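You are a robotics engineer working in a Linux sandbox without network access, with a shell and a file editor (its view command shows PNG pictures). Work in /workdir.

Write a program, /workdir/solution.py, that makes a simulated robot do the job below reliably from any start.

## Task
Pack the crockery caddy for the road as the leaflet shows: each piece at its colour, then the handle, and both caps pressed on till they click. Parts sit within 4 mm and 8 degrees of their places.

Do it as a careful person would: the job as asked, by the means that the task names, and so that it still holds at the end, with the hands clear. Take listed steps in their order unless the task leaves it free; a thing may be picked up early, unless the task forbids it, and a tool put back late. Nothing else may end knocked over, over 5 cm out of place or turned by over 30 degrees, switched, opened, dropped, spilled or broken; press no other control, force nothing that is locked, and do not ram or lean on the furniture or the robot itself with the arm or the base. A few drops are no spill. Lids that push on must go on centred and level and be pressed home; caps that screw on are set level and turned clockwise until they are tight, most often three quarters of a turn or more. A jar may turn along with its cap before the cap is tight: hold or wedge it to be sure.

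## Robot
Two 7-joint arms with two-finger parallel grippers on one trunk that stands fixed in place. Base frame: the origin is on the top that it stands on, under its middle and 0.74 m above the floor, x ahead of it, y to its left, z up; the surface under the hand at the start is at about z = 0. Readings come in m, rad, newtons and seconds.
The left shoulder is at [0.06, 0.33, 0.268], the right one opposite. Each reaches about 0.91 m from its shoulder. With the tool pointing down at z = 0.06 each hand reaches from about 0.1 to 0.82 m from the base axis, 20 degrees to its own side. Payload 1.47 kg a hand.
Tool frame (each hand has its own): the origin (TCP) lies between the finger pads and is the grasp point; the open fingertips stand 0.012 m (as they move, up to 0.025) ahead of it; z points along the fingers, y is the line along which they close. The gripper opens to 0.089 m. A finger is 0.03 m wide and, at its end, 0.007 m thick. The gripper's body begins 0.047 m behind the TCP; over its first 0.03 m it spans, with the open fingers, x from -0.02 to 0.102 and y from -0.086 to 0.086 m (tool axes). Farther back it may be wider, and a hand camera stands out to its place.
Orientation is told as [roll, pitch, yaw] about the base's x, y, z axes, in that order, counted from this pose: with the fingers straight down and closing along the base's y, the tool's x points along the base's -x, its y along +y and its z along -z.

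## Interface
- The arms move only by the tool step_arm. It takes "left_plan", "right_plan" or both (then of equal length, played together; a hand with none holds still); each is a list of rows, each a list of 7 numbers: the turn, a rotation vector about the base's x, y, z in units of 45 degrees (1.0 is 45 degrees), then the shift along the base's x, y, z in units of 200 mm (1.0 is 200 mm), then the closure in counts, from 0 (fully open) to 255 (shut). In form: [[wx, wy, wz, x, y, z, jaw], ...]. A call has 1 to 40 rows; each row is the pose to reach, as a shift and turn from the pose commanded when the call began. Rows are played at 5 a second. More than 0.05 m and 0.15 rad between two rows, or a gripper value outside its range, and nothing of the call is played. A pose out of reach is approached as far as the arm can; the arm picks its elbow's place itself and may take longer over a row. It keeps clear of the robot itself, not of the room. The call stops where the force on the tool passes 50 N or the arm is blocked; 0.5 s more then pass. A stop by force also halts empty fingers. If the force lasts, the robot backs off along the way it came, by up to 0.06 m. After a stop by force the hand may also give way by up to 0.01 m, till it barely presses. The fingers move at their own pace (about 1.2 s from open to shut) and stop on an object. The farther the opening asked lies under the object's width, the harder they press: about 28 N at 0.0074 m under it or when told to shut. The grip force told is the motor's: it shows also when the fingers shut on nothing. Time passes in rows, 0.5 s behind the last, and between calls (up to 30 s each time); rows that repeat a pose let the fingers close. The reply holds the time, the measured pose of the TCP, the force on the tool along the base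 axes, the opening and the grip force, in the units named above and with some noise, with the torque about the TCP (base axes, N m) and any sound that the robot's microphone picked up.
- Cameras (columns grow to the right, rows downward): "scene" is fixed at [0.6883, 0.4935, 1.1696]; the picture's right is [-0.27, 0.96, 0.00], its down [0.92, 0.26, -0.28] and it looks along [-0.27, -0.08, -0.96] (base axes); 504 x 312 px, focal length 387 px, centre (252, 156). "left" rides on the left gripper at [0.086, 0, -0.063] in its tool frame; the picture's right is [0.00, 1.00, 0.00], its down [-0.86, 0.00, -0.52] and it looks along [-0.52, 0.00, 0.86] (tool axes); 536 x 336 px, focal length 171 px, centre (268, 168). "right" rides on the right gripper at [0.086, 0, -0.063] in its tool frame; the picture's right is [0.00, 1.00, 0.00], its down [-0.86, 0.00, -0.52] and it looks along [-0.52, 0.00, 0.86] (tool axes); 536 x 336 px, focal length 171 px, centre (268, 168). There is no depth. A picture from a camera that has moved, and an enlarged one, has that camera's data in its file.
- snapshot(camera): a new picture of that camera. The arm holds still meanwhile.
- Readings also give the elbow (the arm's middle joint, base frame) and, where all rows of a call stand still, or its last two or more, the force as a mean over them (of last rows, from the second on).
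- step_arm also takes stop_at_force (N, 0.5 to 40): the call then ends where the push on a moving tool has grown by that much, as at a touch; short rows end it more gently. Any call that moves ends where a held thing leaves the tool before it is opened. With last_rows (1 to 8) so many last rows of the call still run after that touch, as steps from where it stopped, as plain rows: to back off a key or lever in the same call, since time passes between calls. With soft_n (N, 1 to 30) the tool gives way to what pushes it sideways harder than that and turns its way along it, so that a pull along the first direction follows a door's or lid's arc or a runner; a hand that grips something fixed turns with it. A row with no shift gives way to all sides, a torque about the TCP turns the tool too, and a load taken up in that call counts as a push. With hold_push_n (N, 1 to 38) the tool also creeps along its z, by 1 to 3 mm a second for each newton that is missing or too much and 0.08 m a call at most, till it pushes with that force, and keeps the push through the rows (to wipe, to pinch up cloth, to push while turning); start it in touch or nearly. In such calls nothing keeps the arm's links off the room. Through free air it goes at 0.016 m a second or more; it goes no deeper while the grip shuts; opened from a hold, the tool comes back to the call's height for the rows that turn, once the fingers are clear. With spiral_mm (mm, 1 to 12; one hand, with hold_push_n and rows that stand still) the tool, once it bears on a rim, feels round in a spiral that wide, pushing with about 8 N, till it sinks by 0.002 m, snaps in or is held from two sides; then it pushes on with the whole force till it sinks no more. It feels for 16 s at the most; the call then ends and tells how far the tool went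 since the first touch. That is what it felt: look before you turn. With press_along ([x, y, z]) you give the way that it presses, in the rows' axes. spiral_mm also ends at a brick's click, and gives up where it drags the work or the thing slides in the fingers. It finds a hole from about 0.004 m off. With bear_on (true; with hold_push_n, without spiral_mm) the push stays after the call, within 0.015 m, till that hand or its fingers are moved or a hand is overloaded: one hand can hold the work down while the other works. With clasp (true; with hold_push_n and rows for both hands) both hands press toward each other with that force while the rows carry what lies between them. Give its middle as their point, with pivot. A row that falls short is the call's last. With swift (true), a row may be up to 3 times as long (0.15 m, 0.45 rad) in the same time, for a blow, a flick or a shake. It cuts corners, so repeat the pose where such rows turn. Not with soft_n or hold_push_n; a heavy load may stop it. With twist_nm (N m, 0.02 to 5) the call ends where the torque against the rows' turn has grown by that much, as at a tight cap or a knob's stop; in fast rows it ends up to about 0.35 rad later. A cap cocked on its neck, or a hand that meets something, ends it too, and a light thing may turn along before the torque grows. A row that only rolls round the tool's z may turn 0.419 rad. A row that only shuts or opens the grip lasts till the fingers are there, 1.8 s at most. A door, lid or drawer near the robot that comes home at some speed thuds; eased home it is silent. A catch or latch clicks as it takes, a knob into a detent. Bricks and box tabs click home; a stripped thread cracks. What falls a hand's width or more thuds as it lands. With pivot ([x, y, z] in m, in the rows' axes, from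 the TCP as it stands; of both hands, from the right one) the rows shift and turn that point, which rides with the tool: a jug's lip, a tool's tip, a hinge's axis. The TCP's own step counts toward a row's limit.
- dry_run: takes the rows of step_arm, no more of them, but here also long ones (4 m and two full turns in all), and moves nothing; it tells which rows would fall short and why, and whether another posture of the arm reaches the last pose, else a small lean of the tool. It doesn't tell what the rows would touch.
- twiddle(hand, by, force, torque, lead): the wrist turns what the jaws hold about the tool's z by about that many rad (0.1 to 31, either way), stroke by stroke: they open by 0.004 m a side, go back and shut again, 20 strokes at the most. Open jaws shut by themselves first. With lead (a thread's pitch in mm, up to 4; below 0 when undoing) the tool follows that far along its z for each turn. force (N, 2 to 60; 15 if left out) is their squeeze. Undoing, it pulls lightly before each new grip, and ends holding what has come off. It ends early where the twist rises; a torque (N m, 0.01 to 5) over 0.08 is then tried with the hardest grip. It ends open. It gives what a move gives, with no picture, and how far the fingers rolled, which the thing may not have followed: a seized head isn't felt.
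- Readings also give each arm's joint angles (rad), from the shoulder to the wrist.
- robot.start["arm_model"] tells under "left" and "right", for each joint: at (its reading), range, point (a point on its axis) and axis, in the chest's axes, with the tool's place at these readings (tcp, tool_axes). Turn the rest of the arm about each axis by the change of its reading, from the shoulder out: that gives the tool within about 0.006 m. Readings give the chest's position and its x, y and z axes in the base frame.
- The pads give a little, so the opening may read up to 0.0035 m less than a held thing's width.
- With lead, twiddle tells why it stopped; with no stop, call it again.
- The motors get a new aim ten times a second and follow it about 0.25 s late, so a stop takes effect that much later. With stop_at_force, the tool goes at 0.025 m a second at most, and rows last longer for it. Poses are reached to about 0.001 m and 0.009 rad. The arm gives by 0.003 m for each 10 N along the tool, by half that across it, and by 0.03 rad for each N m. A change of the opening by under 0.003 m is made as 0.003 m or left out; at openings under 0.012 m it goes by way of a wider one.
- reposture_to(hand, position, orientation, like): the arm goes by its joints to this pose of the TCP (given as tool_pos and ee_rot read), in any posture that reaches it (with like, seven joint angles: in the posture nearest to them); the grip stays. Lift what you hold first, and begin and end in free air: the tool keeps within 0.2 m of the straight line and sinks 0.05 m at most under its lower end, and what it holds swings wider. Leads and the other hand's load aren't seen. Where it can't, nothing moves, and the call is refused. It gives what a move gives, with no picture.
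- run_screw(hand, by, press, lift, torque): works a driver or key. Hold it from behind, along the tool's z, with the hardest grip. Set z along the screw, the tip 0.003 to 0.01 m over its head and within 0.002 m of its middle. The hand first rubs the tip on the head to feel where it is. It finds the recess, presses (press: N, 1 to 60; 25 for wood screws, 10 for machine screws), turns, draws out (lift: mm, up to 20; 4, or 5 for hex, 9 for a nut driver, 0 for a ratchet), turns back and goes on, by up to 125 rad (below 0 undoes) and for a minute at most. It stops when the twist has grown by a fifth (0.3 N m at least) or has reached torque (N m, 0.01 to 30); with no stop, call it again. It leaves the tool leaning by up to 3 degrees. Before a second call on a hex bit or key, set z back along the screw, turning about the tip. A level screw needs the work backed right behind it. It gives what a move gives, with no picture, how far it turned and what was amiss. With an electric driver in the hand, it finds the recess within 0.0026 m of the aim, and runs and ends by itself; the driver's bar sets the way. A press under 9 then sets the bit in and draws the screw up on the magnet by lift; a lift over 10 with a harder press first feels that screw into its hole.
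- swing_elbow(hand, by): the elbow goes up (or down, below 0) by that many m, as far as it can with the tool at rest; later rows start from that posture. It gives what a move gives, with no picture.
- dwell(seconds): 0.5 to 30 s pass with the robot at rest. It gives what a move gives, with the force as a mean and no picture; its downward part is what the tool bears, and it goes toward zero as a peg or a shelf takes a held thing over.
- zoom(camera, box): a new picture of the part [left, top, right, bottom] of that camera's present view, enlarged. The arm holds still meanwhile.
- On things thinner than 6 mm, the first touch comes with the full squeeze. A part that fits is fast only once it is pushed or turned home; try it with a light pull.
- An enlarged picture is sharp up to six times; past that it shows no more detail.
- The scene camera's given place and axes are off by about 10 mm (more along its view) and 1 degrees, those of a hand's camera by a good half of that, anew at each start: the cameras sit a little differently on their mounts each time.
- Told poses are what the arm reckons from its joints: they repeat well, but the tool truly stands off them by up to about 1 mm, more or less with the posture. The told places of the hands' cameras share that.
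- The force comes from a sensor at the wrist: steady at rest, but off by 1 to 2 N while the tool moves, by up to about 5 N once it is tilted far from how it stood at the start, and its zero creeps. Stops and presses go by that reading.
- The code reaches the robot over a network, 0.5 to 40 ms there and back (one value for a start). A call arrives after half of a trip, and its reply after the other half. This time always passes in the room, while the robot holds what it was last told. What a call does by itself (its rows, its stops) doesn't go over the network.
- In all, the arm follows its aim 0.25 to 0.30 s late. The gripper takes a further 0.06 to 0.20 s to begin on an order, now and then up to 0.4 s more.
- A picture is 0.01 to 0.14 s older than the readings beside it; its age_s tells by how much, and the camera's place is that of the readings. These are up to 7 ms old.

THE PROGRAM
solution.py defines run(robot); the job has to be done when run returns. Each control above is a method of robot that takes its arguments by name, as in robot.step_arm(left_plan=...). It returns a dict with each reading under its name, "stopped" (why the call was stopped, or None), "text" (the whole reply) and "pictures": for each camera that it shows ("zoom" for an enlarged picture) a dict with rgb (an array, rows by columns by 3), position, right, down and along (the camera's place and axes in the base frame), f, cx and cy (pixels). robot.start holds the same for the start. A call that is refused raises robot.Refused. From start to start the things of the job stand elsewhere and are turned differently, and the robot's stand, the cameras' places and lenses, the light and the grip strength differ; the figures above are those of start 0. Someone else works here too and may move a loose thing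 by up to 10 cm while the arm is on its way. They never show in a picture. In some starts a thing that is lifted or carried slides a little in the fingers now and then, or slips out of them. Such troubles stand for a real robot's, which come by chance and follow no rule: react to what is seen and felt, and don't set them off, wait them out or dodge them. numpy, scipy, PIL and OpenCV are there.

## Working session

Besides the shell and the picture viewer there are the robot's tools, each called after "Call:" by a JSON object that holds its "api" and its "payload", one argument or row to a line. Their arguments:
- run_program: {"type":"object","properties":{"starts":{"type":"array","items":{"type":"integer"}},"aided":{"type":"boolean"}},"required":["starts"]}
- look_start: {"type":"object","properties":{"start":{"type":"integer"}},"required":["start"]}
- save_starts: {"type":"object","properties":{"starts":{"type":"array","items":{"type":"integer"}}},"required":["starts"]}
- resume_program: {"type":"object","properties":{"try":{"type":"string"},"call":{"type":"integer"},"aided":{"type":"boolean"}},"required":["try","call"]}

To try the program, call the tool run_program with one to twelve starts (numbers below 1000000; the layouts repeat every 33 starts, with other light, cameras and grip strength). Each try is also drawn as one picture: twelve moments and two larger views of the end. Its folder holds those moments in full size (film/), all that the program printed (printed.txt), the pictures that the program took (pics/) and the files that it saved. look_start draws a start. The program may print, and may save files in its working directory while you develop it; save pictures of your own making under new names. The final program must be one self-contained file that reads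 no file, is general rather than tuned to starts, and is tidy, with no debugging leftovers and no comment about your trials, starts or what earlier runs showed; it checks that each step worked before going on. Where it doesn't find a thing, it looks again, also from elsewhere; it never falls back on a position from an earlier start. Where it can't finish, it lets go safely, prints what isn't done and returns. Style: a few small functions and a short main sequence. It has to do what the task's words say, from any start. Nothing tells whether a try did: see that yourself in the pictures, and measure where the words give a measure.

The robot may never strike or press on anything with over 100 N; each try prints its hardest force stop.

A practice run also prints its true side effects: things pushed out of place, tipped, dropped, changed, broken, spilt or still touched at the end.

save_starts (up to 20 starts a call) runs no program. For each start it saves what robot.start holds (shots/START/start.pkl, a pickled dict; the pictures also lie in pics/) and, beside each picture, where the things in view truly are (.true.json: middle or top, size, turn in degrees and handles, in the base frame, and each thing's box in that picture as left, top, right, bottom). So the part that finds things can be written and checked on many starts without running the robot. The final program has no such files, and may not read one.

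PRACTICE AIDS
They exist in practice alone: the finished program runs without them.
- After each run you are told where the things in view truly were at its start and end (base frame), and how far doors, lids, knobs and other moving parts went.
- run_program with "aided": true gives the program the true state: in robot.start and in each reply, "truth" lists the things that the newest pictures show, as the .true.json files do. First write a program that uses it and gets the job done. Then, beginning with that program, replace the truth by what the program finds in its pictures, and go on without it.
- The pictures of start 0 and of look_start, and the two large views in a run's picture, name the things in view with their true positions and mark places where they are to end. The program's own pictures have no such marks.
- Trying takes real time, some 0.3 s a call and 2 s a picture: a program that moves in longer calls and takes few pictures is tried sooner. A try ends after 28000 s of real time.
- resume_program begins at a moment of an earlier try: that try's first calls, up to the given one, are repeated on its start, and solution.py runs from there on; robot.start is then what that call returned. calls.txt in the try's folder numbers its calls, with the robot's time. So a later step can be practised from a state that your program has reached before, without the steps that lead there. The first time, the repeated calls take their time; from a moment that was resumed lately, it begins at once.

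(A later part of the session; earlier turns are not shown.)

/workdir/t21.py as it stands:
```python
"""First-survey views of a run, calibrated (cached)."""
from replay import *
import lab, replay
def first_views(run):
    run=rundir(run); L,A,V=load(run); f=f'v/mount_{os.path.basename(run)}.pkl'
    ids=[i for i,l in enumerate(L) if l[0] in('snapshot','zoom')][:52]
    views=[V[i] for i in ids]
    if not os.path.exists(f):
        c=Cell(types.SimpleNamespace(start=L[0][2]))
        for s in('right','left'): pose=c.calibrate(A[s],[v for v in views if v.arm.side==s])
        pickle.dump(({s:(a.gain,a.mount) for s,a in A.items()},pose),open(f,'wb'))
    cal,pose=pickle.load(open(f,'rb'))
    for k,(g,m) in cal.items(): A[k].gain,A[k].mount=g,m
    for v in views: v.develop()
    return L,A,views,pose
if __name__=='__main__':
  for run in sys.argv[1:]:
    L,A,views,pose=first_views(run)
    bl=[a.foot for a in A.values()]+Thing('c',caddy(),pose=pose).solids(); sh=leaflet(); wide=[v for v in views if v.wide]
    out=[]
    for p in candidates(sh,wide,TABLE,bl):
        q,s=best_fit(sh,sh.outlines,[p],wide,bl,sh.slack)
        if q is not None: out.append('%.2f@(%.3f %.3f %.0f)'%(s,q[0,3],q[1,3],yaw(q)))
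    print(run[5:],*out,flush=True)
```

```bash
cd /workdir; cat src/e_plan.py; cat src/dev.py src/x_drop.py
```

```text
# ---------------------------------------------------------------- planning

ROOM = [solid(box(*spans)) for spans in [((-1, 1), (-1.5, 1.5), (-1, 0)),           # the table
                                         ((-1, -.18), (-1.5, 1.5), (0, 2)),         # the wall behind it
                                         ((-.14, .042), (-.042, .042), (0, .11)),   # the robot's clamp
                                         ((-.08, -.01), (-.03, .03), (0, 2))]]      # and its pole
KNUCKLES = np.array([(0, -.055, -.025), (0, .055, -.025), (.07, 0, -.085)])     # and the camera, in the tool frame
SWINGS = np.array([0, -.4, .4, -.8, .8, -1.2, 1.2])
ROOMY = 6       # a way that costs less than this is good enough
TRAVEL = .23    # above this height nothing on the table is in the way
STRIDE = .9     # how far a joint turns in one move
BERTH, SAG = .013, .022     # the room left round a load that is carried low, and the more left under it
GRID = np.dstack(np.mgrid[-.25:.8:.007, -.5:1.1:.007])     # where the height of things is reckoned
SPOTS = box(np.arange(-.04, .62, .02), np.arange(-.3, .95, .02), [0])     # where a load may pass


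def crowding(solids, points, least, scale, radius=0.0):
    """For each set of points: a cost that grows as they near the solids, and is infinite too near."""
    cost = np.zeros(len(points))
    if len(points):
        centres = points.mean(1)
        spread = norm(points - centres[:, None], axis=2).max() + np.max(radius) + least + 5 * scale
        for planes in solids:
            near = (gap(planes, centres) < spread) & np.isfinite(cost)
            room = (gap(planes, points[near]) - radius).min(1) - least
            cost[near] += np.where(room > 0, np.exp(-abs(room) / scale), np.inf)
    return cost


def link_cost(arm, joints, solids):
    """The cost of each posture: the arm near solids or itself, near its joints' ends, or near where it was blocked."""
    balls, others = arm.links(joints), [planes for planes in solids if planes is not arm.foot]
    play = np.minimum(joints - arm.limits[:, 0], arm.limits[:, 1] - joints).min(1)
    fold = norm(apply(arm.forward(joints)[0], KNUCKLES)[:, :, None] - balls[:, None, :3], axis=3).min((1, 2))
    return 3 * (crowding(others, balls, .008, .015, LINK_RADII) + crowding([arm.foot], balls[:, 9:], .02, .02, LINK_RADII[9:])
                + np.where(play > .1, np.exp(-abs(play) / .15), np.inf) + np.exp((.095 - fold) / .01)
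                + sum(2 * np.exp(-3 * norm(joints - blocked, axis=1) ** 2) for blocked in arm.blocked))


@cache
def surroundings(arm):
    """What is always in the arm's way: the room, and the other arm where it is parked."""
    balls = arm.other.links(arm.other.parked[None])[0]
    bodies = [lathe((.7 * r, -.7 * r), (r, 0), (.7 * r, .7 * r), (0, r), (0, -r), n=8) + at for at, r in zip(balls, LINK_RADII + .02)]
    return ROOM + [solid(np.vstack(bodies[a:b])) for a, b in [(0, 3), (2, 6), (5, 11), (10, 14)]]


def above(thing, pose, tools, width):
    """The tool poses raised to where the hand and the thing in it can travel."""
    lowest = np.minimum(apply(tools, hand_points(width))[..., 2].min(-1), apply(pose, thing.shape.points)[:, 2].min())
    return lifted(tools, np.maximum(TRAVEL - lowest, .04))


def grasps(grip):
    """The tool poses of this grip, in the thing's frame."""
    tools = tool_pose((0, 0, 0), np.add(grip.sides, np.pi / 2)[:, None], np.array([grip.leans])).reshape(-1, 4, 4)
    return frame(grip.pivot, (0, grip.slope, 0)) @ tools @ frame((0, 0, grip.bite - fingertip(grip.width)))


def backed(tools, height):
    """The tool poses drawn back by that height, square to the line along which the fingers close."""
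    up = (0, 0, 1) - tools[..., :3, 1] * tools[..., 2:3, 1]
    return frame(height * up / up[..., 2:]) @ tools


def hand_cost(tools, widths, solids, least):
    """The cost of each tool pose for the hand coming down open, and shut. The widths are those two openings."""
    lean, roll = 1 + tools[:, 2, 2], abs(tools[:, 2, 1])
    cost = np.where((lean < .7) & (roll < .55), lean + 20 * roll ** 2, np.inf)
    for rise, width in [(0, widths[0]), (.05, widths[0]), (0, widths[1])]:
        ok = np.isfinite(cost)
        cost[ok] += crowding(solids, apply(backed(tools[ok], rise), hand_points(width)), least, .006)
    return cost


def approach_costs(arms, thing, pose, holds, widths, solids, least=.001):
    """For each arm: the cost of each hold, turned in all ways that are alike, and the posture to come down from."""
    tools = (pose @ thing.shape.alike @ holds[:, None]).reshape(-1, 4, 4)
    cost = hand_cost(tools, widths, solids, least)
    for arm in arms:
        costs, postures = np.full(len(tools), np.inf), np.zeros((len(tools), 7))
        ok = np.isfinite(cost) & (norm(pose[:2, 3] - arm.points[0, :2]) < .8)
        costs[ok] = cost[ok] + hand_cost(tools[ok], widths, surroundings(arm), least)
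        ok = np.isfinite(costs)
        if ok.any():
            low, swing = np.repeat(tools[ok], len(SWINGS), 0), np.tile(SWINGS, ok.sum())
            high = above(thing, pose, low, widths[1])
            start, miss = arm.posture(high, swing)
            total, joints = np.where(miss < 1e-4, .6 * abs(swing), np.inf), start.copy()
            for part in np.linspace(0, 1, 4):
                go = np.isfinite(total)
                if go.any():
                    joints[go], miss = arm.follow(joints[go], (high + part * (low - high))[go], steps=4)
                    total[go] += np.where(miss < 1e-4, link_cost(arm, joints[go], solids + surroundings(arm)) / 3, np.inf)
            best = total.reshape(ok.sum(), -1).argmin(1) + np.arange(ok.sum()) * len(SWINGS)
            costs[ok], postures[ok] = costs[ok] + total[best], start[best]
        yield costs.reshape(len(holds), -1), postures.reshape(len(holds), -1, 7)


@dataclass
class Approach:
    """A way to bring an arm's hand to a thing: straight down from a posture."""
    cost: float
    arm: Arm
    posture: np.ndarray
    grip: Grip
    hold: np.ndarray        # the tool's pose in the thing's frame


def plan_take(arms, thing, goal, solids, busy):
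    """The best way to take the thing so that it can be set down at the goal, or None."""
    best = Approach(np.inf, None, None, None, None)
    for rank, grip in enumerate([*thing.rescues, *thing.grips] if thing.has_fallen else thing.grips):
        holds = grasps(grip)
        takes = list(approach_costs(arms, thing, thing.pose, holds, (grip.opening, grip.width), solids))
        usable = np.flatnonzero(np.isfinite([take for take, _ in takes]).any((0, 2)))
        puts = approach_costs(arms, thing, goal, holds[usable], (grip.loose, grip.width), solids) if len(usable) else []
        for arm, (take, postures), (put, _) in zip(arms, takes, puts):
            cost = take[usable] + put.min(1, keepdims=True) + (arm is not busy) + 2 * rank
            i, j = np.unravel_index(cost.argmin(), cost.shape)
            if cost[i, j] < best.cost:
                best = Approach(cost[i, j], arm, postures[usable[i], j], grip, thing.shape.alike[j] @ holds[usable[i]])
        if best.cost < max(ROOMY, 2 * rank + 4):
            break
    return best if best.arm else None


def plan_put(arm, thing, grip, hold, goal, solids):
    """The best way to set down at the goal a thing that is held like that, or None."""
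    (cost, postures), = approach_costs([arm], thing, goal, hold[None], (grip.loose, grip.width), solids, -.002)
    j = cost.argmin()
    return Approach(cost[0, j], arm, postures[0, j], grip, thing.shape.alike[j] @ hold) if np.isfinite(cost[0, j]) else None


def free_spots(solids, table, near):
    """A few spots on the table, well apart and back from its edges; first the roomy ones near this point."""
    spots = box(np.arange(.16, table[2] - .06, .02), np.arange(table[1] + .1, table[3] - .1, .02), [.005])
    room = np.min([gap(planes, spots) for planes in solids], 0)
    merit = np.where(room > .05, np.minimum(room, .09) - .1 * norm(spots - near, axis=1), -np.inf)
    for _ in range(8):
        spot = spots[merit.argmax()]
        if np.isfinite(merit.max()):
            yield frame(spot * (1, 1, 0))
        merit[norm(spots - spot, axis=1) < .1] = -np.inf


def way_cost(arm, way, points, solids):
    """The cost of going through these postures with these points of the tool frame."""
    joints = np.vstack([np.linspace(a, b, 12)[1:] for a, b in zip(way, way[1:])])
    crowded = crowding(solids, apply(arm.forward(joints)[0], points), .004, .012) + link_cost(arm, joints, solids)
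    return crowded.max() + abs(np.diff(way, axis=0)).sum()


def in_strides(way):
    """The postures after the first one, with more between those that lie too far apart."""
    return [stop for a, b in zip(way, way[1:]) for stop in np.linspace(a, b, int(abs(b - a).max() / STRIDE) + 2)[1:]]


def high_route(arm, end, points, solids):
    """Postures that lead the arm, and these points of its tool frame, over everything to the end posture."""
    direct = np.linspace(arm.joints, end, 3)
    ways = [direct[::2], np.array([arm.joints, arm.parked, end])]
    for out, up in [(0, .04), (0, .08), (0, .14), (0, .2), (.1, .06), (.2, .1)]:
        raised = arm.follow(direct, frame((out, 0, up)) @ arm.forward(direct)[0])[0]
        ways += [np.r_[direct[:1], via, direct[2:]] for via in (raised[1:2], raised)]
    costs = [way_cost(arm, way, points, solids) for way in ways]
    if np.isinf(min(costs)):
        raise Trouble("there is no free way for the arm")
    return in_strides(ways[np.argmin(costs)])


def relief(solids):
    """How high the solids reach over each point of the grid, with a berth round them."""
    tops = np.zeros(GRID.shape[:2])
    for planes in solids:
        slopes = planes[:, 2] + 1e-7
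        heights = (BERTH - planes[:, 3] - GRID @ planes[:, :2].T) / slopes
        top, bottom = heights[..., slopes > 0].min(-1), heights[..., slopes < 0].max(-1)
        tops = np.maximum(tops, np.where(top > bottom, top, 0))
    return tops


def height_at(tops, points):
    cells = (points[..., :2] - GRID[0, 0]) / (GRID[1, 1] - GRID[0, 0])
    return map_coordinates(tops, np.moveaxis(cells, -1, 0), order=0, mode="nearest")


def shortfall(tops, tools, points):
    """How far each tool pose has to rise for these points of its frame to pass over the relief."""
    points = apply(tools, points)
    return (height_at(tops, points) + SAG - points[..., 2]).max(-1)


def lowest_path(arm, end, points, solids, tops, table):
    """Tool poses and postures along the way to under the end posture that keeps lowest and freest."""
    direct = arm.forward(np.linspace(arm.joints, end, 20))[0]
    spots = np.r_[direct[[0, -1], :3, 3] * (1, 1, 0), SPOTS]
    apart = distance_matrix(spots, spots) + 1e-6
    part = apart[0] / (apart[0] + apart[1])
    yaw = offset(direct[:-1], direct[1:])[1][:, 2].sum()
    lean = offset(spin("z", yaw) @ direct[0], direct[-1])[1]
    tools = frame(turn=np.outer(part, lean)) @ spin("z", part * yaw) @ direct[0]
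    tools[:, :3, 3] = spots
    tools = lifted(tools, shortfall(tops, tools, points))
    joints, miss = arm.follow(arm.joints + np.outer(part, end - arm.joints), tools, steps=8)
    risk = (apply(tools, points)[..., 2].min(1) + height_at(gaussian_filter(tops, 5), spots)
            + np.maximum(spots[:, 0] - table[2] + .05, 0) + .01 * np.minimum(link_cost(arm, joints, solids) + 1e4 * miss, 1e3))
    before = dijkstra(np.where(apart < .03, apart * (risk + risk[:, None]), 0), indices=1, return_predecessors=True)[1]
    path = [0]
    while before[path[-1]] >= 0:
        path.append(before[path[-1]])
    return tools[path], joints[path]


def low_route(arm, end, height, points, solids, table):
    """Postures that lead a load round what stands on the table, low enough for a fall to do no harm; or None.

    They begin straight above the tool, and end at that height or more under the end posture."""
    tops = relief(solids)
    tools, joints = lowest_path(arm, end, points, solids, tops, table)
    heights = maximum_filter1d(np.r_[tools[:-1, 2, 3], max(tools[-1, 2, 3], height)], 3)

    def is_short_cut(a, b):
        return abs(b - a).max() < STRIDE and shortfall(tops, arm.forward(np.linspace(a, b, 12))[0], points).max() < SAG / 3

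    for extra in (0, .03, .06) * (len(tools) > 1):
        joints, miss = arm.follow(joints, lifted(tools, heights + extra - tools[:, 2, 3]))
        stops = [0]
        while stops[-1] < len(joints) - 1:
            ahead = np.arange(len(joints))[stops[-1] + 1:][:8]
            stops.append(max(k for k in ahead if k == ahead[0] or is_short_cut(joints[stops[-1]], joints[k])))
        if miss.max() < 1e-3 and np.isfinite(way_cost(arm, joints[stops], points, solids)):
            return [joints[0], *in_strides(joints[stops])]
    return None


# ================================================================ practice logging
import pickle as _pickle, time as _time, traceback as _tb, resource as _res
_N = [0, _time.time()]
def _log(name, k, r):
    r = dict(r)
    if r.get('pictures'): r['pictures'] = {c: {a: b for a, b in p.items() if a != 'rgb'} for c, p in r['pictures'].items()}
    with open('log.pkl', 'ab') as f: _pickle.dump((name, k, r, _time.time()), f)
    _N[0] += 1
def note(*a):
    def f(x):
        if isinstance(x, np.ndarray): return '[' + ' '.join('%.1f' % v if abs(x).max() > .99 else '%.3f' % v for v in x.ravel()) + ']'
        return '%.3f' % x if isinstance(x, (float, np.floating)) else str(x)
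    with open('notes.txt', 'a') as o: o.write('%4d ' % (_N[0] - 1) + ' '.join(map(f, a)) + '\n')
class _Spy:
    def __init__(s, robot):
        s._r = robot; s.start = robot.start; s.Refused = robot.Refused
        _log('start', {}, robot.start)
    def __getattr__(s, name):
        f = getattr(s._r, name)
        def call(**k):
            try:
                r = f(**k)
            except s._r.Refused as e:
                _log(name, k, {'refused': str(e)}); print('REFUSED', _N[0] - 1, name, str(e)[:200]); raise
            _log(name, k, r)
            if 'leant' in r['text']: print('LEANT', _N[0] - 1)
            return r
        return call
_run = run
def run(robot):
    try:
        _run(_Spy(robot))
    except Exception:
        print(_tb.format_exc()[-330:])
    finally:
        print('real s', round(_time.time() - _N[1]), 'cpu s', round(_time.process_time()), 'MB', _res.getrusage(_res.RUSAGE_SELF).ru_maxrss // 1024)


# ================================================================ practice: own test drops, to try the recovery
_rng = np.random.default_rng(int(_time.time() * 1000) % 100000)
_dropped = set()
_travel = Cell.travel
def _travel_drop(self, posture, height=None):
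    thing = self.held
    if not height or thing.name in _dropped or not any(k in thing.name for k in DROPS) or _rng.random() > DROP_CHANCE:
        return _travel(self, posture, height)
    _dropped.add(thing.name)
    arm, points, solids = self.arm, self.outline(), self.blockers(self.held) + surroundings(self.arm)
    low = low_route(arm, posture, height, points, solids, self.table)
    if not low:
        return _travel(self, posture, height)
    tools = arm.forward(np.array(low))[0]
    self.rise(tools[0, 2, 3])
    lengths = norm(np.diff(tools[:, :3, 3], axis=0), axis=1) + .03
    k = _rng.choice(len(lengths), p=lengths / lengths.sum())
    for stop in low[1:k + 1]:
        arm.swing(stop); self.check_hold()
    shift, turn = offset(arm.pose, tools[k + 1])
    n = int(max(norm(shift) / .03, norm(turn) / .12)) + 2
    at = _rng.integers(0, n)
    parts = np.minimum(np.arange(1, at + 5) / n, 1)
    jaw = round(255 * (1 - (self.grip.width + .005) / WIDEST))
    rows = [np.r_[p * turn / (np.pi / 4), p * shift / .2].tolist() + [jaw if j >= at else 255] for j, p in enumerate(parts)]
    arm.order("step_arm", **{arm.side + "_plan": rows})
    note("DROP", thing.name, arm.pose[:3, 3] * 1000, apply(arm.pose, points)[:, 2].min() * 1000)
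    arm.move(lifted(arm.pose, .03)) if False else None
    arm.opening = self.grip.loose; arm.move(lifted(arm.pose, .04)); arm.grip(0)
    raise Trouble("test drop")
Cell.travel = _travel_drop
def do_step(cell, step):
    if step[0] is cell.handle: raise Trouble("end of test")
    for _ in range(4 * len(step) + 2):
        for thing in [t for t in step if not t.packed and (t.troubles > 2 or t.pose is None and t.troubles)]:
            note("GIVEN UP", thing.name); print("GIVEN UP", thing.name); step.remove(thing)
            if thing.pose is None: cell.sought.remove(thing)
        left = [thing for thing in step if not thing.packed]
        if not left: return
        pack_next(cell, left)
DROPS, DROP_CHANCE = ("cup", "spoon", "salt"), .35
_dropped.update(["red egg cup", "blue egg cup", "yellow egg cup", "green egg cup"])
```

```bash
cd /workdir; sed -n 1,300p src/f_cell.py
```

```text
# ---------------------------------------------------------------- the work

LOOKOUTS = dict(right=[((.36, -.12, .28), -2.9, .1), ((.30, .10, .28), -4.5, 0), ((.33, .20, .28), -3.0, -.2),
                       ((.28, .22, .28), -1.4, .35), ((.27, .12, .28), .2, 0), ((.25, -.05, .30), -1.5, .2)],
                left=[((.28, .72, .32), -1.57, .2), ((.42, .62, .30), -3.14, 0), ((.38, .47, .30), -4.7, 0),
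                      ((.40, .18, .30), -4.7, 0), ((.42, 0, .30), -3.6, 0), ((.43, .30, .28), -3.14, 0),
                      ((.38, .42, .30), -1.3, 0)])
CHECKS = [LOOKOUTS["left"][k] for k in (3, 5, 6)]
TILES = ([20, 0, 288, 168], [248, 0, 516, 168], [134, 110, 402, 278])
GRIPPED = (.002, .002, .002, 1e-5, 1e-5, 1e-5)  # how far a held thing may be off, in the level tool's frame
SLID = (.0002, .001, .006, 1e-5, 1e-5, 1e-5)
TILTED = (.0005, .001, .006, .05, .08, .01)
IN_SEAT = (.004, .004, .002, .07, .07, .1)      # and a standing thing, in its own
IN_SLOT = (.004, .004, .002, 1e-5, .07, .1)     # a plate's roll does not show
EDGE_ON = (.004, 1e-5, .0002, 1e-5, .001, .1)   # seen from its edge, a plate only shows a shift across
ASKEW = (.03, .03, .003, 1e-5, .05, .5)         # a plate that has been moved may stand higher or lean otherwise
# A plate is led down its slot's wall with its foot toward that wall, so that it stays upright.
TO_WALL = frame((0, -.0027, .033), (-.03, 0, 0)) @ frame((0, 0, -.033))
NEAR = .05      # the hand looks from this far above its grasp
GIVE, SINK = .00015, .0003      # how far the arm gives for each newton, sideways and along the tool
AROUND = (-.13, -.13, .13, .13)     # where a thing that has been moved is looked for first
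TRIES, PATIENCE = 4, 5     # how often one move is tried, and how often a thing may give trouble
TAPS = lathe((.0009, 0), n=6), lathe((.0018, 0), n=12), lathe((.0027, 0), n=18)     # where to feel for a hole
PRESSES = [Grip((0, np.copysign(.014, lean) * np.cos(lean), CAP_TOP + .014 * np.sin(abs(lean))), 0, 0, 0, (-lean,))
           for lean in (.17, -.17, .34, -.34, .5, -.5)]     # with the edge of the shut fingertips


class Cell:
    """The robot, and what it knows of the things on the table."""

    def __init__(self, robot):
        self.robot = robot
        self.arms = [Arm(robot, side) for side in LOOKOUTS]
        self.arms[0].other, self.arms[1].other = self.arms[::-1]
        self.arm = self.arms[1]     # the one at work; the other is parked
        self.steps = steps()
        self.plates, *_, (self.handle,), self.caps = self.steps
        self.caddy, self.rack = Thing("caddy", caddy()), Thing("plate rack", RACK)
        self.parts = [thing for step in self.steps for thing in step]
        self.sought = [Thing("leaflet", leaflet()), Thing("spoon stand", stand())] + self.parts
        self.table = self.held = self.grip = self.hold = self.origin = self.bias = None
        self.surveys = 0

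    def blockers(self, *but):
        things = [thing for thing in [self.caddy, self.rack] + self.sought if thing.pose is not None and thing not in but]
        return [arm.foot for arm in self.arms] + [planes for thing in things for planes in thing.solids()]

    def loose(self):
        return [thing for thing in self.parts if thing.pose is not None and not thing.packed]

    def goal(self, thing):
        return self.caddy.pose @ (TO_WALL @ thing.seat if thing in self.plates else thing.seat)

    def place(self, thing, pose):
        """Takes note of where a thing is; what is packed goes with the caddy."""
        for part in self.parts:
            if thing is self.caddy and part.packed:
                part.pose = pose @ inv(thing.pose) @ part.pose
        thing.pose = pose

    def plan(self, thing, goal, without=()):
        return plan_take(self.arms, thing, goal, self.blockers(thing, *without), self.arm)

    # ------------------------------------------------------------ getting about

    def outline(self):
        """Points on the hand and on what it holds, in the tool frame."""
        if not self.held:
            return hand_points(self.arm.opening)
        return np.r_[hand_points(self.grip.width), apply(inv(self.hold), self.held.shape.bulk)]

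    def is_holding(self):
        return self.held is not None and self.arm.width > max(self.grip.width / 2, self.grip.width - .006)

    def check_hold(self):
        if self.held and not self.is_holding():
            raise Trouble("it slipped out of the fingers")

    def rise(self, height=None):
        """Goes straight up, gently at first, to this height or else clear of everything."""
        arm, start = self.arm, self.arm.pose
        up = TRAVEL - apply(start, self.outline())[:, 2].min() if height is None else height - start[2, 3]
        stopped = up > 0 and (arm.move(lifted(start, min(up, .03)), stride=.01) or up > .03 and arm.move(lifted(start, up)))
        self.check_hold()
        if stopped:
            raise Trouble("the hand was stopped on its way up")

    def travel(self, posture, height=None):
        """Goes to the posture over everything; or, given a height, keeps low and ends about that high under it."""
        arm, points, solids = self.arm, self.outline(), self.blockers(self.held) + surroundings(self.arm)
        low = height and low_route(arm, posture, height, points, solids, self.table)
        note("  low", [int(1000 * apply(tool, points)[:, 2].min()) for tool in arm.forward(np.array(low))[0]] if low else None) if height else 0
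        self.rise(arm.forward(low[0][None])[0][0, 2, 3] if low else None)
        for stop in low[1:] if low else high_route(arm, posture, points, solids):
            stopped = arm.swing(stop)
            self.check_hold()
            if stopped:
                raise Trouble("the arm was stopped on its way")

    def use(self, arm):
        if arm is not self.arm:
            self.travel(self.arm.parked)
            self.arm = arm

    # ------------------------------------------------------------ looking

    def look(self, *subjects, boxes=()):
        """A picture from the working hand, and enlargements of these boxes and sets of points."""
        arm = self.arm
        wide = View(self.robot.snapshot(camera=arm.side)["pictures"][arm.side], arm, True)
        boxes = list(boxes) + [wide.box_round(points) for points in subjects if wide.shows(points) > .1]
        return [wide] + [View(self.robot.zoom(camera=arm.side, box=b)["pictures"]["zoom"], arm, False) for b in boxes]

    def tour(self, arm, lookouts, *subjects, boxes=(), aside=0):
        views = []
        self.use(arm)
        for at, yaw, tilt in lookouts:
            pose = tool_pose(np.add(at, (.03 * aside, 0, .04 * aside)), yaw + .3 * aside, tilt)
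            try:
                self.travel(arm.posture(pose[None])[0][0])
            except Trouble as trouble:
                print("a lookout is out of reach:", trouble)
            views += self.look(*subjects, boxes=boxes)
        return views

    def calibrate(self, arm, views):
        """Sets the camera's colours by the table, and its place on the hand by the caddy."""
        balance(arm, views)
        outlines = self.caddy.shape.outlines
        for pose in candidates(self.caddy.shape, [view for view in views if view.wide], WORKSPACE, []):
            pose = fit(outlines, pose, views, reaches=(.02, .015) + COARSE, arm=arm)
            if support(outlines, pose, views) > FOUND:
                for view in views:
                    view.develop()
                return pose
            arm.mount = np.eye(4)
        raise Trouble("the caddy is not to be seen")

    def is_there(self, thing, views, slack=IN_SEAT):
        """Whether the pictures show the thing near where it is known to be; if so, that is corrected."""
        if thing.pose is None:
            return False
        shape, blockers = thing.shape, self.blockers(thing)
        pose = fit(shape.outlines, thing.pose, views, blockers, np.minimum(shape.slack, slack), COARSE[1:])
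        score = support(shape.outlines, pose, views, blockers)
        note("  there", thing.name, (pose[:3, 3] - thing.pose[:3, 3]) * 1000, score)
        if score > FOUND:
            self.place(thing, pose)
        return score > FOUND

    def survey(self):
        """Finds all things from the lookouts of both hands, which differ from one survey to the next."""
        views, first, aside = [], self.caddy.pose is None, self.surveys % 2
        self.surveys += 1
        for arm in self.arms:
            own = self.tour(arm, LOOKOUTS[arm.side], boxes=TILES, aside=aside)
            found = self.calibrate(arm, own) if first else None
            views += own
        if first:
            self.caddy.pose, self.table = found, table_extent(views)
        else:
            self.find_again(self.caddy, views, self.table)
        lost = [thing for thing in self.sought if not thing.packed and not self.is_there(thing, views)]
        for thing in lost:
            thing.pose = None
        for thing in lost:
            pose, score = search(thing.shape, views, self.blockers(), self.table)
            if not first and thing.shape.falls is not None:
                for fallen in search_fallen(thing.shape, views, self.blockers(), self.table):
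                    note("  fallen", thing.name, score, fallen[1], fallen[0][:3, 2:].T)
                    pose, score = fallen if fallen[1] > score + .08 else (pose, score)
            thing.pose = pose if score > FOUND else None
            note("  search", thing.name, None if pose is None else pose[:3, 3], score) if not first or score < .38 else 0
        plates = np.array([thing.pose for thing in self.plates if self.is_there(thing, views)])    # they hide one another
        if self.rack.pose is None and len(plates):
            self.rack.pose = frame(plates[:, :3, 3].mean(0) * (1, 1, 0), (0, 0, np.arctan2(*plates[0, 1::-1, 0])))

    def find_again(self, thing, views, area):
        """If the thing is in plain view but no longer where it was, finds it within the area; tells if it did."""
        shape, blockers = thing.shape, self.blockers(thing, *[part for part in self.parts if part.packed and thing is self.caddy])
        if not is_missing(shape, thing.pose, views, blockers):
            return False
        before = support(shape.outlines, thing.pose, views, blockers, .002)
        pose, score = search(shape, views, blockers, area)
        note("  doubt", thing.name, before, score, None if pose is None else (pose - thing.pose)[:3, 3] * 1000)
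        if score > FOUND + before:
            self.place(thing, pose)
        return score > FOUND + before

    def notice_changes(self, views):
        """Whether any loose thing near the hand has been moved; if so, it is found anew."""
        near = [thing for thing in [self.caddy] + self.sought[1:] if thing.pose is not None and not thing.packed
                and not thing.has_fallen and thing is not self.held and norm((thing.pose - self.arm.pose)[:2, 3]) < .3]
        changed = [thing for thing in near if self.find_again(thing, views, np.tile(thing.pose[:2, 3], 2) + AROUND)]
        if any(thing in self.plates for thing in changed):    # one picture does not place a plate well
            raise Trouble("a plate is not where it was")
        return bool(changed)

    def has_slid(self, *places):
        """Corrects the hold where the pictures from all these places agree on that; tells if it changed much."""
        arm, shape = self.arm, self.held.shape
        places = [[view.corrected(arm.pose @ self.bias @ inv(view.tool)) for view in views] for views in places]
        fingers = [solid(apply(arm.pose, np.r_[block])) for block in hand_blocks(arm.width)[:3]]

        def scores(pose):
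            return np.array([support(shape.outlines, pose, views, fingers) for views in places])

        pose = before = arm.pose @ inv(self.hold)
        for slack, drops, turns in [(SLID, np.arange(5) * .006, [0]), (TILTED, [0, .006], [0, -.1, .1])]:
            starts = [lifted(arm.pose @ spin("y", turn) @ inv(arm.pose) @ pose, -drop) for drop in drops for turn in turns]
            fits = [fit(shape.outlines, start, sum(places, []), fingers, slack, FINE, level(arm.pose)) for start in starts]
            seen = max(fits, key=lambda seen: scores(seen).min())
            note("  hold", apply(seen - before, np.zeros((1, 3)))[0] * 1000, np.degrees(norm(offset(seen, before)[1])), scores(pose), scores(seen), "TAKEN" * int((scores(seen) > scores(pose) + .12).all()))
            if (scores(seen) > scores(pose) + .12).all():
                pose = seen
        self.hold = inv(pose) @ arm.pose
        return norm(offset(before, pose)[1]) > .05

    # ------------------------------------------------------------ handling

    def reach(self, thing, spot):
        """Brings the open fingers just above the thing, to take it to the spot or else to its place."""
        for _ in range(3):
            way = self.plan(thing, self.goal(thing) if spot is None else spot)
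            if not way:
                raise Trouble("there is no room to take it")
            note(thing.name, way.cost, way.arm.side, "tilt", np.degrees(np.arcsin((thing.pose @ way.hold)[2, 0])))
            self.use(way.arm)
            self.travel(way.posture)
            if self.notice_changes(self.look(boxes=TILES)):
                continue
            self.arm.opening = way.grip.opening
            if self.arm.move(backed(thing.pose @ way.hold, NEAR), stop_at_force=8):
                raise Trouble("the hand met something")
            views = self.look(thing.points)
            if not self.notice_changes(views):
                if self.is_there(thing, views, EDGE_ON if thing in self.plates else IN_SEAT):
                    return way
                thing.pose = None
                raise Trouble("it is not where it was")
            self.rise()
        raise Trouble("things keep moving")

    def take(self, thing, spot=None):
        """Grips the thing."""
        way = self.reach(thing, spot)
        arm, grip = way.arm, way.grip
        arm.move(backed(thing.pose @ way.hold, NEAR - .008))
        if arm.move(thing.pose @ way.hold, stop_at_force=6) and (arm.pose - thing.pose @ way.hold)[2, 3] > .003:
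            raise Trouble("the fingers met something")
        arm.grip(0)
        note("  width", arm.width * 1000, grip.width * 1000, arm.force)
        if not max(grip.width - .004, .0015) < arm.width < grip.width + .004:
            raise Trouble("the fingers did not close on it")
        views, blockers = self.look(thing.points), self.blockers(thing)
        if thing is self.handle:    # its hole is in view only now
            self.is_there(thing, views)
        seen = fit(thing.shape.outlines, thing.pose, views, blockers, GRIPPED, FINE, level(arm.pose))
        across = arm.pose[:3, 1] * (arm.pose[:3, 1] @ (seen - thing.pose)[:3, 3])
        note("  bias", (seen - thing.pose)[:3, 3] * 1000, across * 1000, support(thing.shape.outlines, seen, views, blockers))
        if is_missing(thing.shape, seen, views, blockers) and not thing.troubles:
            raise Trouble("it does not seem to be well between the fingers")
        if thing in self.plates:
            thing.shape.slack = ASKEW
        self.held, self.grip, self.origin = thing, grip, frame(across) @ thing.pose
        self.hold, self.bias = inv(self.origin) @ arm.pose, inv(arm.pose) @ self.origin @ inv(seen) @ arm.pose

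    def carry(self, spot=None):
        """Brings the held thing just above the spot, or else above its place, and gives the pictures from there."""
        arm, thing = self.arm, self.held
        for _ in range(TRIES):
            goal = self.goal(thing) if spot is None else spot
            way = plan_put(arm, thing, self.grip, self.hold, goal, self.blockers(thing))
            if not way:
                raise Trouble("there is no room to set it down")
            # A plate would not survive a fall from any height, except into a slot.
            self.travel(way.posture, None if thing in self.plates else (goal @ way.hold)[2, 3] + thing.entry + .04)
            self.hold, thing.pose = way.hold, arm.pose @ inv(way.hold)
            high = self.look(thing.points, self.caddy.points)
            if self.notice_changes(high):
                continue
            stopped = arm.move(lifted(goal @ self.hold, thing.entry + .016), stop_at_force=6)
            self.check_hold()
            thing.pose = arm.pose @ inv(self.hold)
            low = self.look(np.r_[thing.points, apply(goal, thing.shape.points)])
            tilted = thing not in self.plates and self.origin[2, 2] > .98 and self.has_slid(high[:2], low)
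            if not tilted and not stopped:
                return low
        raise Trouble("it does not get near its place")

    def aim(self, views):
        """Corrects the caddy's pose by close pictures of the held thing's ring or slot."""
        thing, outlines = self.held, self.caddy.shape.outlines
        thing.pose, mouth = self.arm.pose @ inv(self.hold), lifted(self.goal(thing), thing.entry)
        for view in views:
            for points, _ in thing.shape.outlines:
                view.blank(apply(thing.pose, points), .002)
        seen = fit(outlines, self.caddy.pose, views, self.blockers(), (.002, .002, .001, 1e-5, 1e-5, .005), FINE, about=frame(mouth[:3, 3]))
```

```bash
cd /workdir; sed -n 300,600p src/f_cell.py
```

```text
        seen = fit(outlines, self.caddy.pose, views, self.blockers(), (.002, .002, .001, 1e-5, 1e-5, .005), FINE, about=frame(mouth[:3, 3]))
        shift = ((seen - self.caddy.pose) @ thing.seat)[:3, 3]
        note("  caddy", shift * 1000, support(outlines, seen, views, self.blockers()))
        self.place(self.caddy, frame(shift * (1, 1, 0)) @ self.caddy.pose)

    def is_in(self, home):
        self.check_hold()
        return (self.arm.pose - home)[2, 3] < min(.6 * self.held.entry, .016)

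    def lower(self, home):
        """Goes straight down till the held thing bears."""
        self.arm.move(frame(np.r_[(self.arm.pose - home)[:2, 3], -.002]) @ home, stride=.002, stop_at_force=4)
        note("  down", (self.arm.pose - home)[:3, 3] * 1000, self.arm.force)

    def sinks_in(self, home):
        """Lowers the held thing, letting a bevel lead it aside; tells whether it went into its place."""
        arm = self.arm
        arm.stay()
        free = arm.force
        self.lower(home)
        if self.is_in(home):
            return True
        for _ in range(10):
            push = arm.force - free
            arm.play([np.r_[1.5 * GIVE * push[:2], max(SINK * (push[2] - 5), -.001)]] * 3)
            note("  ease", (arm.pose - home)[:3, 3] * 1000, arm.force - free)
            if self.is_in(home):
                self.lower(home)
                return self.is_in(home)
        arm.play([(0, 0, SINK * (arm.force - free)[2])] * 3)
        return False

    def feel_for_hole(self):
        """Taps lightly round where the held thing bears, until it meets nothing."""
        arm, up = self.arm, np.array([0, 0, .0015])
        arm.play([up] * 3)
        free, taps = arm.force[2], np.vstack(TAPS)
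        for shift in np.diff(taps, axis=0, prepend=0):
            arm.play([shift] * 2 + [shift - 2 * up] * 3)
            note("  tap", shift * 1000, arm.pose[:3, 3] * 1000, arm.force)
            if arm.force[2] < free + 1.5:
                return
            arm.play([2 * up] * 2)

    def insert(self):
        """Lowers the held thing into its place, feeling for the way in where it has to."""
        arm, thing = self.arm, self.held
        for _ in range(TRIES):
            views = self.carry()
            if thing.seat[2, 3] < SHOULDER:
                self.aim(views)
            home = self.goal(thing) @ self.hold
            arm.move(lifted(home, (arm.pose - home)[2, 3]))
            if self.sinks_in(home):
                return
            self.feel_for_hole()
            if self.sinks_in(home):
                return
        raise Trouble("it does not go into its place")

    def release(self, pose):
        """Lets go of the held thing, which stands at this pose."""
        self.held.pose, self.held = pose, None
        self.arm.grip(self.grip.loose)
        self.rise()

    def set_down(self, spot):
        self.carry(spot)
        home = lifted(spot @ self.hold, -.003)
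        self.arm.move(lifted(home, (self.arm.pose - home)[2, 3]))
        if not self.sinks_in(home):
            raise Trouble("something is in the way of setting it down")
        self.release(spot)

    def press(self, cap):
        """Presses the cap down with the shut fingertips, harder and harder, till it clicks."""
        way = self.plan(replace(cap, grips=PRESSES), cap.pose, [cap])
        if not way:
            raise Trouble("there is no room to press it")
        note("press", way.cost, way.arm.side, np.degrees(np.arcsin((cap.pose @ way.hold)[2, 0])))
        arm = way.arm
        self.use(arm)
        arm.clicked = False
        arm.grip(0)
        self.travel(way.posture)
        arm.move(lifted(cap.pose @ way.hold, .008), stop_at_force=5)
        free = arm.force
        for _ in range(20):
            push = arm.force - free
            if arm.clicked or arm.play([np.r_[GIVE * push[:2], -.0015]] * 3):
                break
            note("  push", (arm.pose - cap.pose @ way.hold)[:3, 3] * 1000, arm.force - free, arm.clicked)
        self.rise()
        if not arm.clicked:
            raise Trouble("it does not click")

    def pack(self, thing):
        self.take(thing)
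        self.arm.clicked = False
        self.insert()
        self.release(self.goal(thing))
        if thing in self.caps and not self.arm.clicked:
            self.press(thing)
        thing.packed = True

    def cost_later(self, thing, pose):
        """What it will cost to pack the thing from this pose, once those before it are in the caddy."""
        before = self.parts[:self.parts.index(thing)]
        packed = [planes for part in before for planes in replace(part, pose=self.goal(part)).solids()]
        for gone, extra in [(before, 0), (self.parts, 20)]:     # other things may have to be moved as well
            way = plan_take(self.arms, replace(thing, pose=pose), self.goal(thing), self.blockers(thing, *gone) + packed, self.arm)
            if way:
                return way.cost + extra
        return np.inf

    def cost_to_stand(self, thing, pose):
        """What it will cost to stand the thing up where it lies at this pose, and to pack it from there."""
        if np.isinf(crowding(self.blockers(thing), apply(pose[None], thing.shape.bulk), .01, 1)):
            return np.inf
        for upright in frame(apply(pose, thing.shape.middle)[0] * (1, 1, 0)) @ thing.shape.stances:
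            way = self.plan(replace(thing, pose=pose), upright, [thing])
            if way and np.isfinite(self.cost_later(thing, upright)):
                return way.cost / 2
        return np.inf

    def best_spot(self, thing, attitudes, cost):
        """A free spot to which the thing can be brought in one of these attitudes, and from which it costs little."""
        least, best = np.inf, None
        for spot in free_spots(self.blockers(*[thing] * int(thing.has_fallen)), self.table, self.caddy.pose[:3, 3]):
            for pose in spot @ attitudes:
                if least > ROOMY and self.plan(thing, pose):
                    least, best = min((least, best), (cost(thing, pose), pose), key=lambda pair: pair[0])
        return best

    def spot_for(self, thing):
        """A free spot to stand the thing on, or else, if it has fallen, one to lay it on; or None."""
        spot = None
        if thing not in self.plates and not thing.is_askew:
            spot = self.best_spot(thing, thing.shape.stances, self.cost_later)
        if spot is None and thing.has_fallen:
            spot = self.best_spot(thing, ROUND[::2] @ thing.shape.falls[0] @ spin("z", roll_of(thing.pose)), self.cost_to_stand)
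        return spot

    def in_way(self, thing):
        """The loose things near this one that have to go before it can be taken, the farthest first."""
        goal = thing.pose if thing.has_fallen else self.goal(thing)
        others = [other for other in self.loose() if other is not thing]
        others.sort(key=lambda other: min(norm((other.middle - end)[:2]) for end in (thing.middle, goal[:3, 3])))
        return next((others[:k][::-1] for k in range(5) if self.plan(thing, goal, others[:k])), [])

    def set_aside(self, thing, spot):
        note("ASIDE", thing.name, spot[:2, 3], spot[:3, 2])
        fallen = thing.has_fallen
        self.take(thing, spot)
        self.set_down(spot)
        if fallen:
            thing.pose = None
            self.survey()

    def let_go(self):
        """Sets down what the hand may still hold right where it is, and gets the hand clear."""
        arm = self.arm
        with suppress(Trouble):
            arm.stay()
            if self.is_holding():
                arm.move(lifted(arm.pose, -arm.pose[2, 3]), stop_at_force=4)
            self.held = None
            if arm.opening == 0 and arm.width > .001:
                arm.grip(min(round(arm.width + .01, 3), WIDEST))
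            self.rise()

    def recover(self):
        """Puts back what the hand still holds, and looks at everything anew."""
        thing = self.held
        with suppress(Trouble):
            if self.is_holding():
                self.set_down(self.origin)
        if self.held:
            thing.pose = self.goal(thing)   # it may have fallen right into its place
        self.let_go()
        self.survey()
        if thing and thing.pose is not None and thing not in self.caps:
            thing.packed = norm(apply(thing.pose - self.goal(thing), thing.shape.middle)) < .006

    def sits_right(self, thing, views, step):
        """Measures a packed thing against its place, closely if it is of this step; takes note of where it is if wrong."""
        shape, seat, blockers = thing.shape, self.caddy.pose @ thing.seat, self.blockers(thing)
        seen = fit(shape.outlines, self.goal(thing), views, blockers, IN_SLOT if thing in self.plates else IN_SEAT, COARSE[1:])
        before, score = (support(shape.outlines, pose, views, blockers) for pose in (seat, seen))
        off, lean = norm(apply(seen - seat, shape.middle)), abs(seen[2, 0])
        note("  seated", thing.name, apply(seen - seat, shape.middle)[0] * 1000, np.degrees(offset(seat, seen)[1]), before, score) if thing in self.plates or off > .002 else 0
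        if thing in step and step is self.plates and thing.troubles < 2:
            near = off < .0032 and lean < .047
        else:
            near = off < (.004 if thing in step else .007) or score < before + .15
        if near and score > FOUND / 2:
            return True
        thing.pose = seen
        return False

    def inspect(self, step):
        """Looks at the caddy from three sides; tells whether the step's things sit right, and unpacks those that don't."""
        views = self.tour(self.arms[1], CHECKS, self.caddy.points, *[thing.points for thing in step])
        self.is_there(self.caddy, views)
        for thing in self.parts:
            if thing.packed and not self.sits_right(thing, views, step):
                note("MISPLACED", thing.name)
                print(f"{thing.name}: it does not sit right")
                if thing in step and thing not in self.caps:
                    thing.packed, thing.troubles = False, thing.troubles + 1
        return all(thing.packed for thing in step)


def attempt(cell, action, thing, *arguments):
    """Does something with a thing; if that goes wrong, says so and gets ready to go on."""
    try:
        action(thing, *arguments)
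    except Trouble as trouble:
        note("TROUBLE", thing.name, trouble)
        print(f"{thing.name}: {trouble}")
        thing.troubles += 1
        cell.recover()


def move_one(cell, things):
    """Sets aside the first of these things that can be moved; tells whether there is one."""
    for thing in things:
        spot = cell.spot_for(thing)
        if spot is not None:
            attempt(cell, cell.set_aside, thing, spot)
            return True
    return False


def clear_corners(cell):
    """Stands elsewhere the things that could not be reached once the caddy fills up."""
    for thing in cell.loose():
        if thing in cell.loose() and thing not in cell.plates and np.isinf(cell.cost_later(thing, thing.pose)):
            move_one(cell, [thing])


def pack_next(cell, left):
    """Picks up what has fallen, or packs one of these things, or makes room for the first, or looks for it."""
    if move_one(cell, [thing for thing in cell.loose() if thing.has_fallen and thing.troubles <= PATIENCE]):
        return
    for thing in left:
        if thing.pose is not None and not thing.has_fallen and cell.plan(thing, cell.goal(thing)):
            return attempt(cell, cell.pack, thing)
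    if left[0].pose is None or not move_one(cell, cell.in_way(left[0])[:1] + left[:1]):
        note("TROUBLE", left[0].name, "not seen" if left[0].pose is None else "no room")
        print(f"{left[0].name}: it is not to be seen, or there is no room to take it")
        left[0].troubles += 1
        cell.survey()


def do_step(cell, step):
    """Packs the things of a step and checks that they sit right."""
    for _ in range(3 * len(step) + 2 * PATIENCE):
        left = [thing for thing in step if not thing.packed]
        if any(thing.troubles > PATIENCE for thing in left):
            break
        pack_next(cell, left)
        if all(thing.packed for thing in step) and cell.inspect(step):
            return
    raise Trouble("a step could not be finished")


def run(robot):
    cell = Cell(robot)
    try:
        for arm in cell.arms:
            arm.move(lifted(arm.pose, max(0, .37 - arm.pose[2, 3])))
        cell.survey()
        if any(thing.pose is None for thing in cell.sought):
            cell.survey()
        clear_corners(cell)
        for step in cell.steps:
            do_step(cell, step)
        cell.travel(cell.arm.parked)
    except Trouble as trouble:
        print(trouble)
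        cell.let_go()
    print("not done:", ", ".join(thing.name for thing in cell.parts if not thing.packed) or "nothing")
```

```bash
cd /workdir; ls runs | tail -15; for r in 023_134 023_151 023_150; do echo == $r; grep -E "fallen .*spoon|ASIDE|TROUBLE|DROP|search .*spoon" runs/$r/notes.txt | cut -c1-150 | head -50; done
```

```text
022_start107
022_start109
022_start111
022_start113
022_start116
023_start132
023_start134
023_start135
023_start136
023_start139
023_start141
023_start143
023_start147
023_start150
023_start151
== 023_134
== 023_151
== 023_150grep: runs/023_134/notes.txt: No such file or directory
grep: runs/023_151/notes.txt: No such file or directory
grep: runs/023_150/notes.txt: No such file or directory
```

```bash
cd /workdir; cat bench.py t34.py t26.py; cat logs.py | head -60; cat ed.py
```

```text
"""Benchmark of fallen things: every distinct fallen pose that a survey had to find."""
from t21 import *
import re, lab; lab.note=lambda *a:None
def cases():
    if os.path.exists('v/bench.pkl'): return pickle.load(open('v/bench.pkl','rb'))
    out=[]
    for d in sorted(glob.glob('runs/02[1-9]_start*')+glob.glob('runs/01[89]_start*')):
        if not os.path.exists(f'v/first_{os.path.basename(d)}.pkl'): continue
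        L=read_log(d); seen=[]
        for l in open(d+'/notes.txt'):
            m=re.match(r' *(\d+)   search (.*?) (\[|None)',l)
            if not m or int(m[1])<100 or 'plate' in m[2]: continue
            i,n=int(m[1]),m[2]; ids=[j for j in range(i+1) if L[j][0] in('snapshot','zoom')][-52:]
            T={}
            for j in range(i+1):
                for t in L[j][2].get('truth',[]): T[t['name'].replace('picnic ','')]=t
            if n not in T or T[n].get('tilt',0)<12 or T[n]['centre'][2]<-.05: continue
            if any(a==n and norm(np.subtract(c,T[n]['centre']))<.004 for a,c in seen): continue
            seen.append((n,T[n]['centre'])); out.append((d,i,n,ids,T))
    pickle.dump(out,open('v/bench.pkl','wb')); return out
_c={}
def scene(case,cls=Cell):
    d,i,n,ids,T=case
    if d not in _c:
        _c.clear(); L,A,V=load(d); cal,_=pickle.load(open(f'v/mount_{os.path.basename(d)}.pkl','rb'))
        for k,(g,m) in cal.items(): A[k].gain,A[k].mount=g,m
        _c[d]=L,A,V
    L,A,V=_c[d]; W,table,_=pickle.load(open(f'v/first_{os.path.basename(d)}.pkl','rb'))
    c=cls(types.SimpleNamespace(start=L[0][2])); c.table=table
    for a in c.arms: a.joints=a.parked
    for t in [c.caddy,c.rack]+c.sought: t.pose=W[t.name]
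    for t in c.parts:
        if t.name==n: target=t; t.pose=None
        elif t.name in T:
            at=np.array(T[t.name]['centre'])
            if norm(apply(c.goal(t),t.shape.middle)[0]-at)<.012: t.pose,t.packed=c.goal(t),True
            elif T[t.name].get('tilt',0)>8 and t not in c.plates: t.pose=None
            elif norm(t.middle-at)>.012: t.pose=frame((at-t.middle)*(1,1,0))@t.pose
    return c,target,(lambda:[V[j] for j in ids])
if __name__=='__main__':
    C=cases(); print(len(C),'cases'); res={}
    part,of=int(sys.argv[1]),int(sys.argv[2])
    for k,case in enumerate(C):
        if (k*of)//len(C)!=part or len(sys.argv)>3 and str(k) not in sys.argv[3:]: continue
        c,t,views=scene(case); views=views(); t0=time.process_time(); T=case[4][t.name]
        pose,score=search(t.shape,views,c.blockers(),c.table); kind='up'
        for kd,f in zip(('lie','free'),search_fallen(t.shape,views,c.blockers(),c.table)):
            if f[1]>score+.08: (pose,score),kind=f,kd
        res[k]=pose if score>FOUND else None
        e=1000*norm(apply(pose,t.shape.middle)[0]-T['centre']) if pose is not None else 999; a=np.degrees(np.arccos(pose[2,2]))-T['tilt'] if pose is not None else 99
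        print(k,case[0][5:].replace('start',''),t.name,'t%d z%d'%(T['tilt'],1000*T['centre'][2]),kind,'%.2f'%score,'e%.0f a%.0f'%(e,a),'%.0fs'%(time.process_time()-t0),'BAD'*int(e>6 or abs(a)>6 or score<FOUND),flush=True)
    if len(sys.argv)==3: pickle.dump(res,open(f'v/bench_res{part}.pkl','wb'))
"""Offline recovery plans for the benchmark's fallen things."""
from bench import *
from t18 import Dry
class D(Dry):
    def take(s,thing,spot=None):
        way=s.plan(thing,s.goal(thing) if spot is None else spot); T=thing.pose@way.hold
        s.acts.append('%s>%s[%s z%.0f b%.0f l%.0f r%.0f c%.0f]'%('' if thing is s.target else thing.name,'seat' if spot is None else 'up' if spot[2,2]>.9 else 'lie',way.arm.side[0],way.grip.pivot[2]*1000,way.grip.bite*1000,np.degrees(np.arcsin(T[2,0])),np.degrees(np.arcsin(T[2,1])),way.cost))
        Dry.take(s,thing,spot)
    def travel(s,posture,height=None): s.setq(posture)
    def set_aside(s,thing,spot): s.take(thing,spot); s.set_down(spot)
    def survey(s): raise Trouble('x')
def setup(k):
    R={**pickle.load(open('v/bench_res0.pkl','rb')),**pickle.load(open('v/bench_res1.pkl','rb'))}
    case=cases()[k]; c,t,_=scene(case,D); t.pose=R[k]; c.acts=[]; c.target=t
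    if t.pose is None or norm(t.middle-case[4][t.name]['centre'])>.012: return None,None
    return c,t
if __name__=='__main__':
  for k in map(int,sys.argv[1:]):
    c,t=setup(k); t0=time.process_time()
    if c is None: continue
    import io,contextlib
    try:
        with contextlib.redirect_stdout(io.StringIO()):
            for _ in range(6):
                if not t.has_fallen: break
                pack_next(c,[t])
    except Trouble as e: c.acts.append('FAIL')
    print(k,t.name,*c.acts,'%.0fs'%(time.process_time()-t0),flush=True)
"""First survey's findings for each run, with the present code; saved as v/first_*.pkl."""
from t21 import *
for run in sys.argv[1:]:
    L,A,views,pose=first_views(run); c=Cell(types.SimpleNamespace(start=L[0][2])); c.caddy.pose=pose; c.table=table_extent(views); S={}
    T={}
    for l in L[:90]:
        for t in l[2].get('truth',[]): T[t['name'].replace('picnic ','')]=t
    for t in c.sought:
        p,S[t.name]=search(t.shape,views,c.blockers(),c.table); t.pose=p if S[t.name]>FOUND else None
    import lab; lab.note=lambda *a:None
    plates=np.array([t.pose for t in c.plates if c.is_there(t,views)])
    c.rack.pose=frame(plates[:, :3, 3].mean(0) * (1, 1, 0), (0, 0, np.arctan2(*plates[0, 1::-1, 0])))
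    pickle.dump(({t.name:t.pose for t in [c.caddy,c.rack]+c.sought},c.table,S),open(f'v/first_{os.path.basename(rundir(run))}.pkl','wb'))
    bad=[t.name+' %.0f'%(1000*norm(apply(t.pose,t.shape.middle)[0,:2]-T[t.name]['centre'][:2])) for t in c.sought if t.name in T and t.pose is not None and norm(apply(t.pose,t.shape.middle)[0,:2]-T[t.name]['centre'][:2])>.005]
    print(run[5:].replace('start',''),' '.join('%s %.2f'%(n,s) for n,s in sorted(S.items(),key=lambda x:x[1])[:3]),'BAD' if bad else '',*bad,flush=True)
import pickle,glob,os,cv2
class Pic(dict):
    def __missing__(s,k):
        if k!='rgb': raise KeyError(k)
        return cv2.imread(s['file'])[...,::-1].copy()
def rundir(run): return run if run.startswith('runs') else 'runs/'+run.replace('_','_start')
def read_log(run):
    run=rundir(run); L=[]
    with open(run+'/log.pkl','rb') as f:
        while True:
            try: L.append(pickle.load(f))
            except Exception: break
    files=sorted(glob.glob(run+'/pics/*.png'),key=lambda f:int(os.path.basename(f).split('_')[0]))
    files=[f for f in files if not os.path.basename(f).startswith('000')]
    for l,f in zip([l for l in L[1:] if l[2].get('pictures')],files):
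        l[2]['pictures']={c:Pic(p,file=f) for c,p in l[2]['pictures'].items()}
    return L
def sub(f,a,b,n=1):
    f='/workdir/src/'+[x for x in __import__('os').listdir('/workdir/src') if x.startswith(f+'_')][0] if len(f)==1 else f
    s=open(f).read(); assert s.count(a)>=1,(f,a); assert n==0 or s.count(a)==n,(f,a,s.count(a)); open(f,'w').write(s.replace(a,b))
def between(f,a,b,new):
    f='/workdir/src/'+[x for x in __import__('os').listdir('/workdir/src') if x.startswith(f+'_')][0]
    s=open(f).read(); i=s.index(a); j=s.index(b,i+1) if b else len(s); open(f,'w').write(s[:i]+new+s[j:])
```

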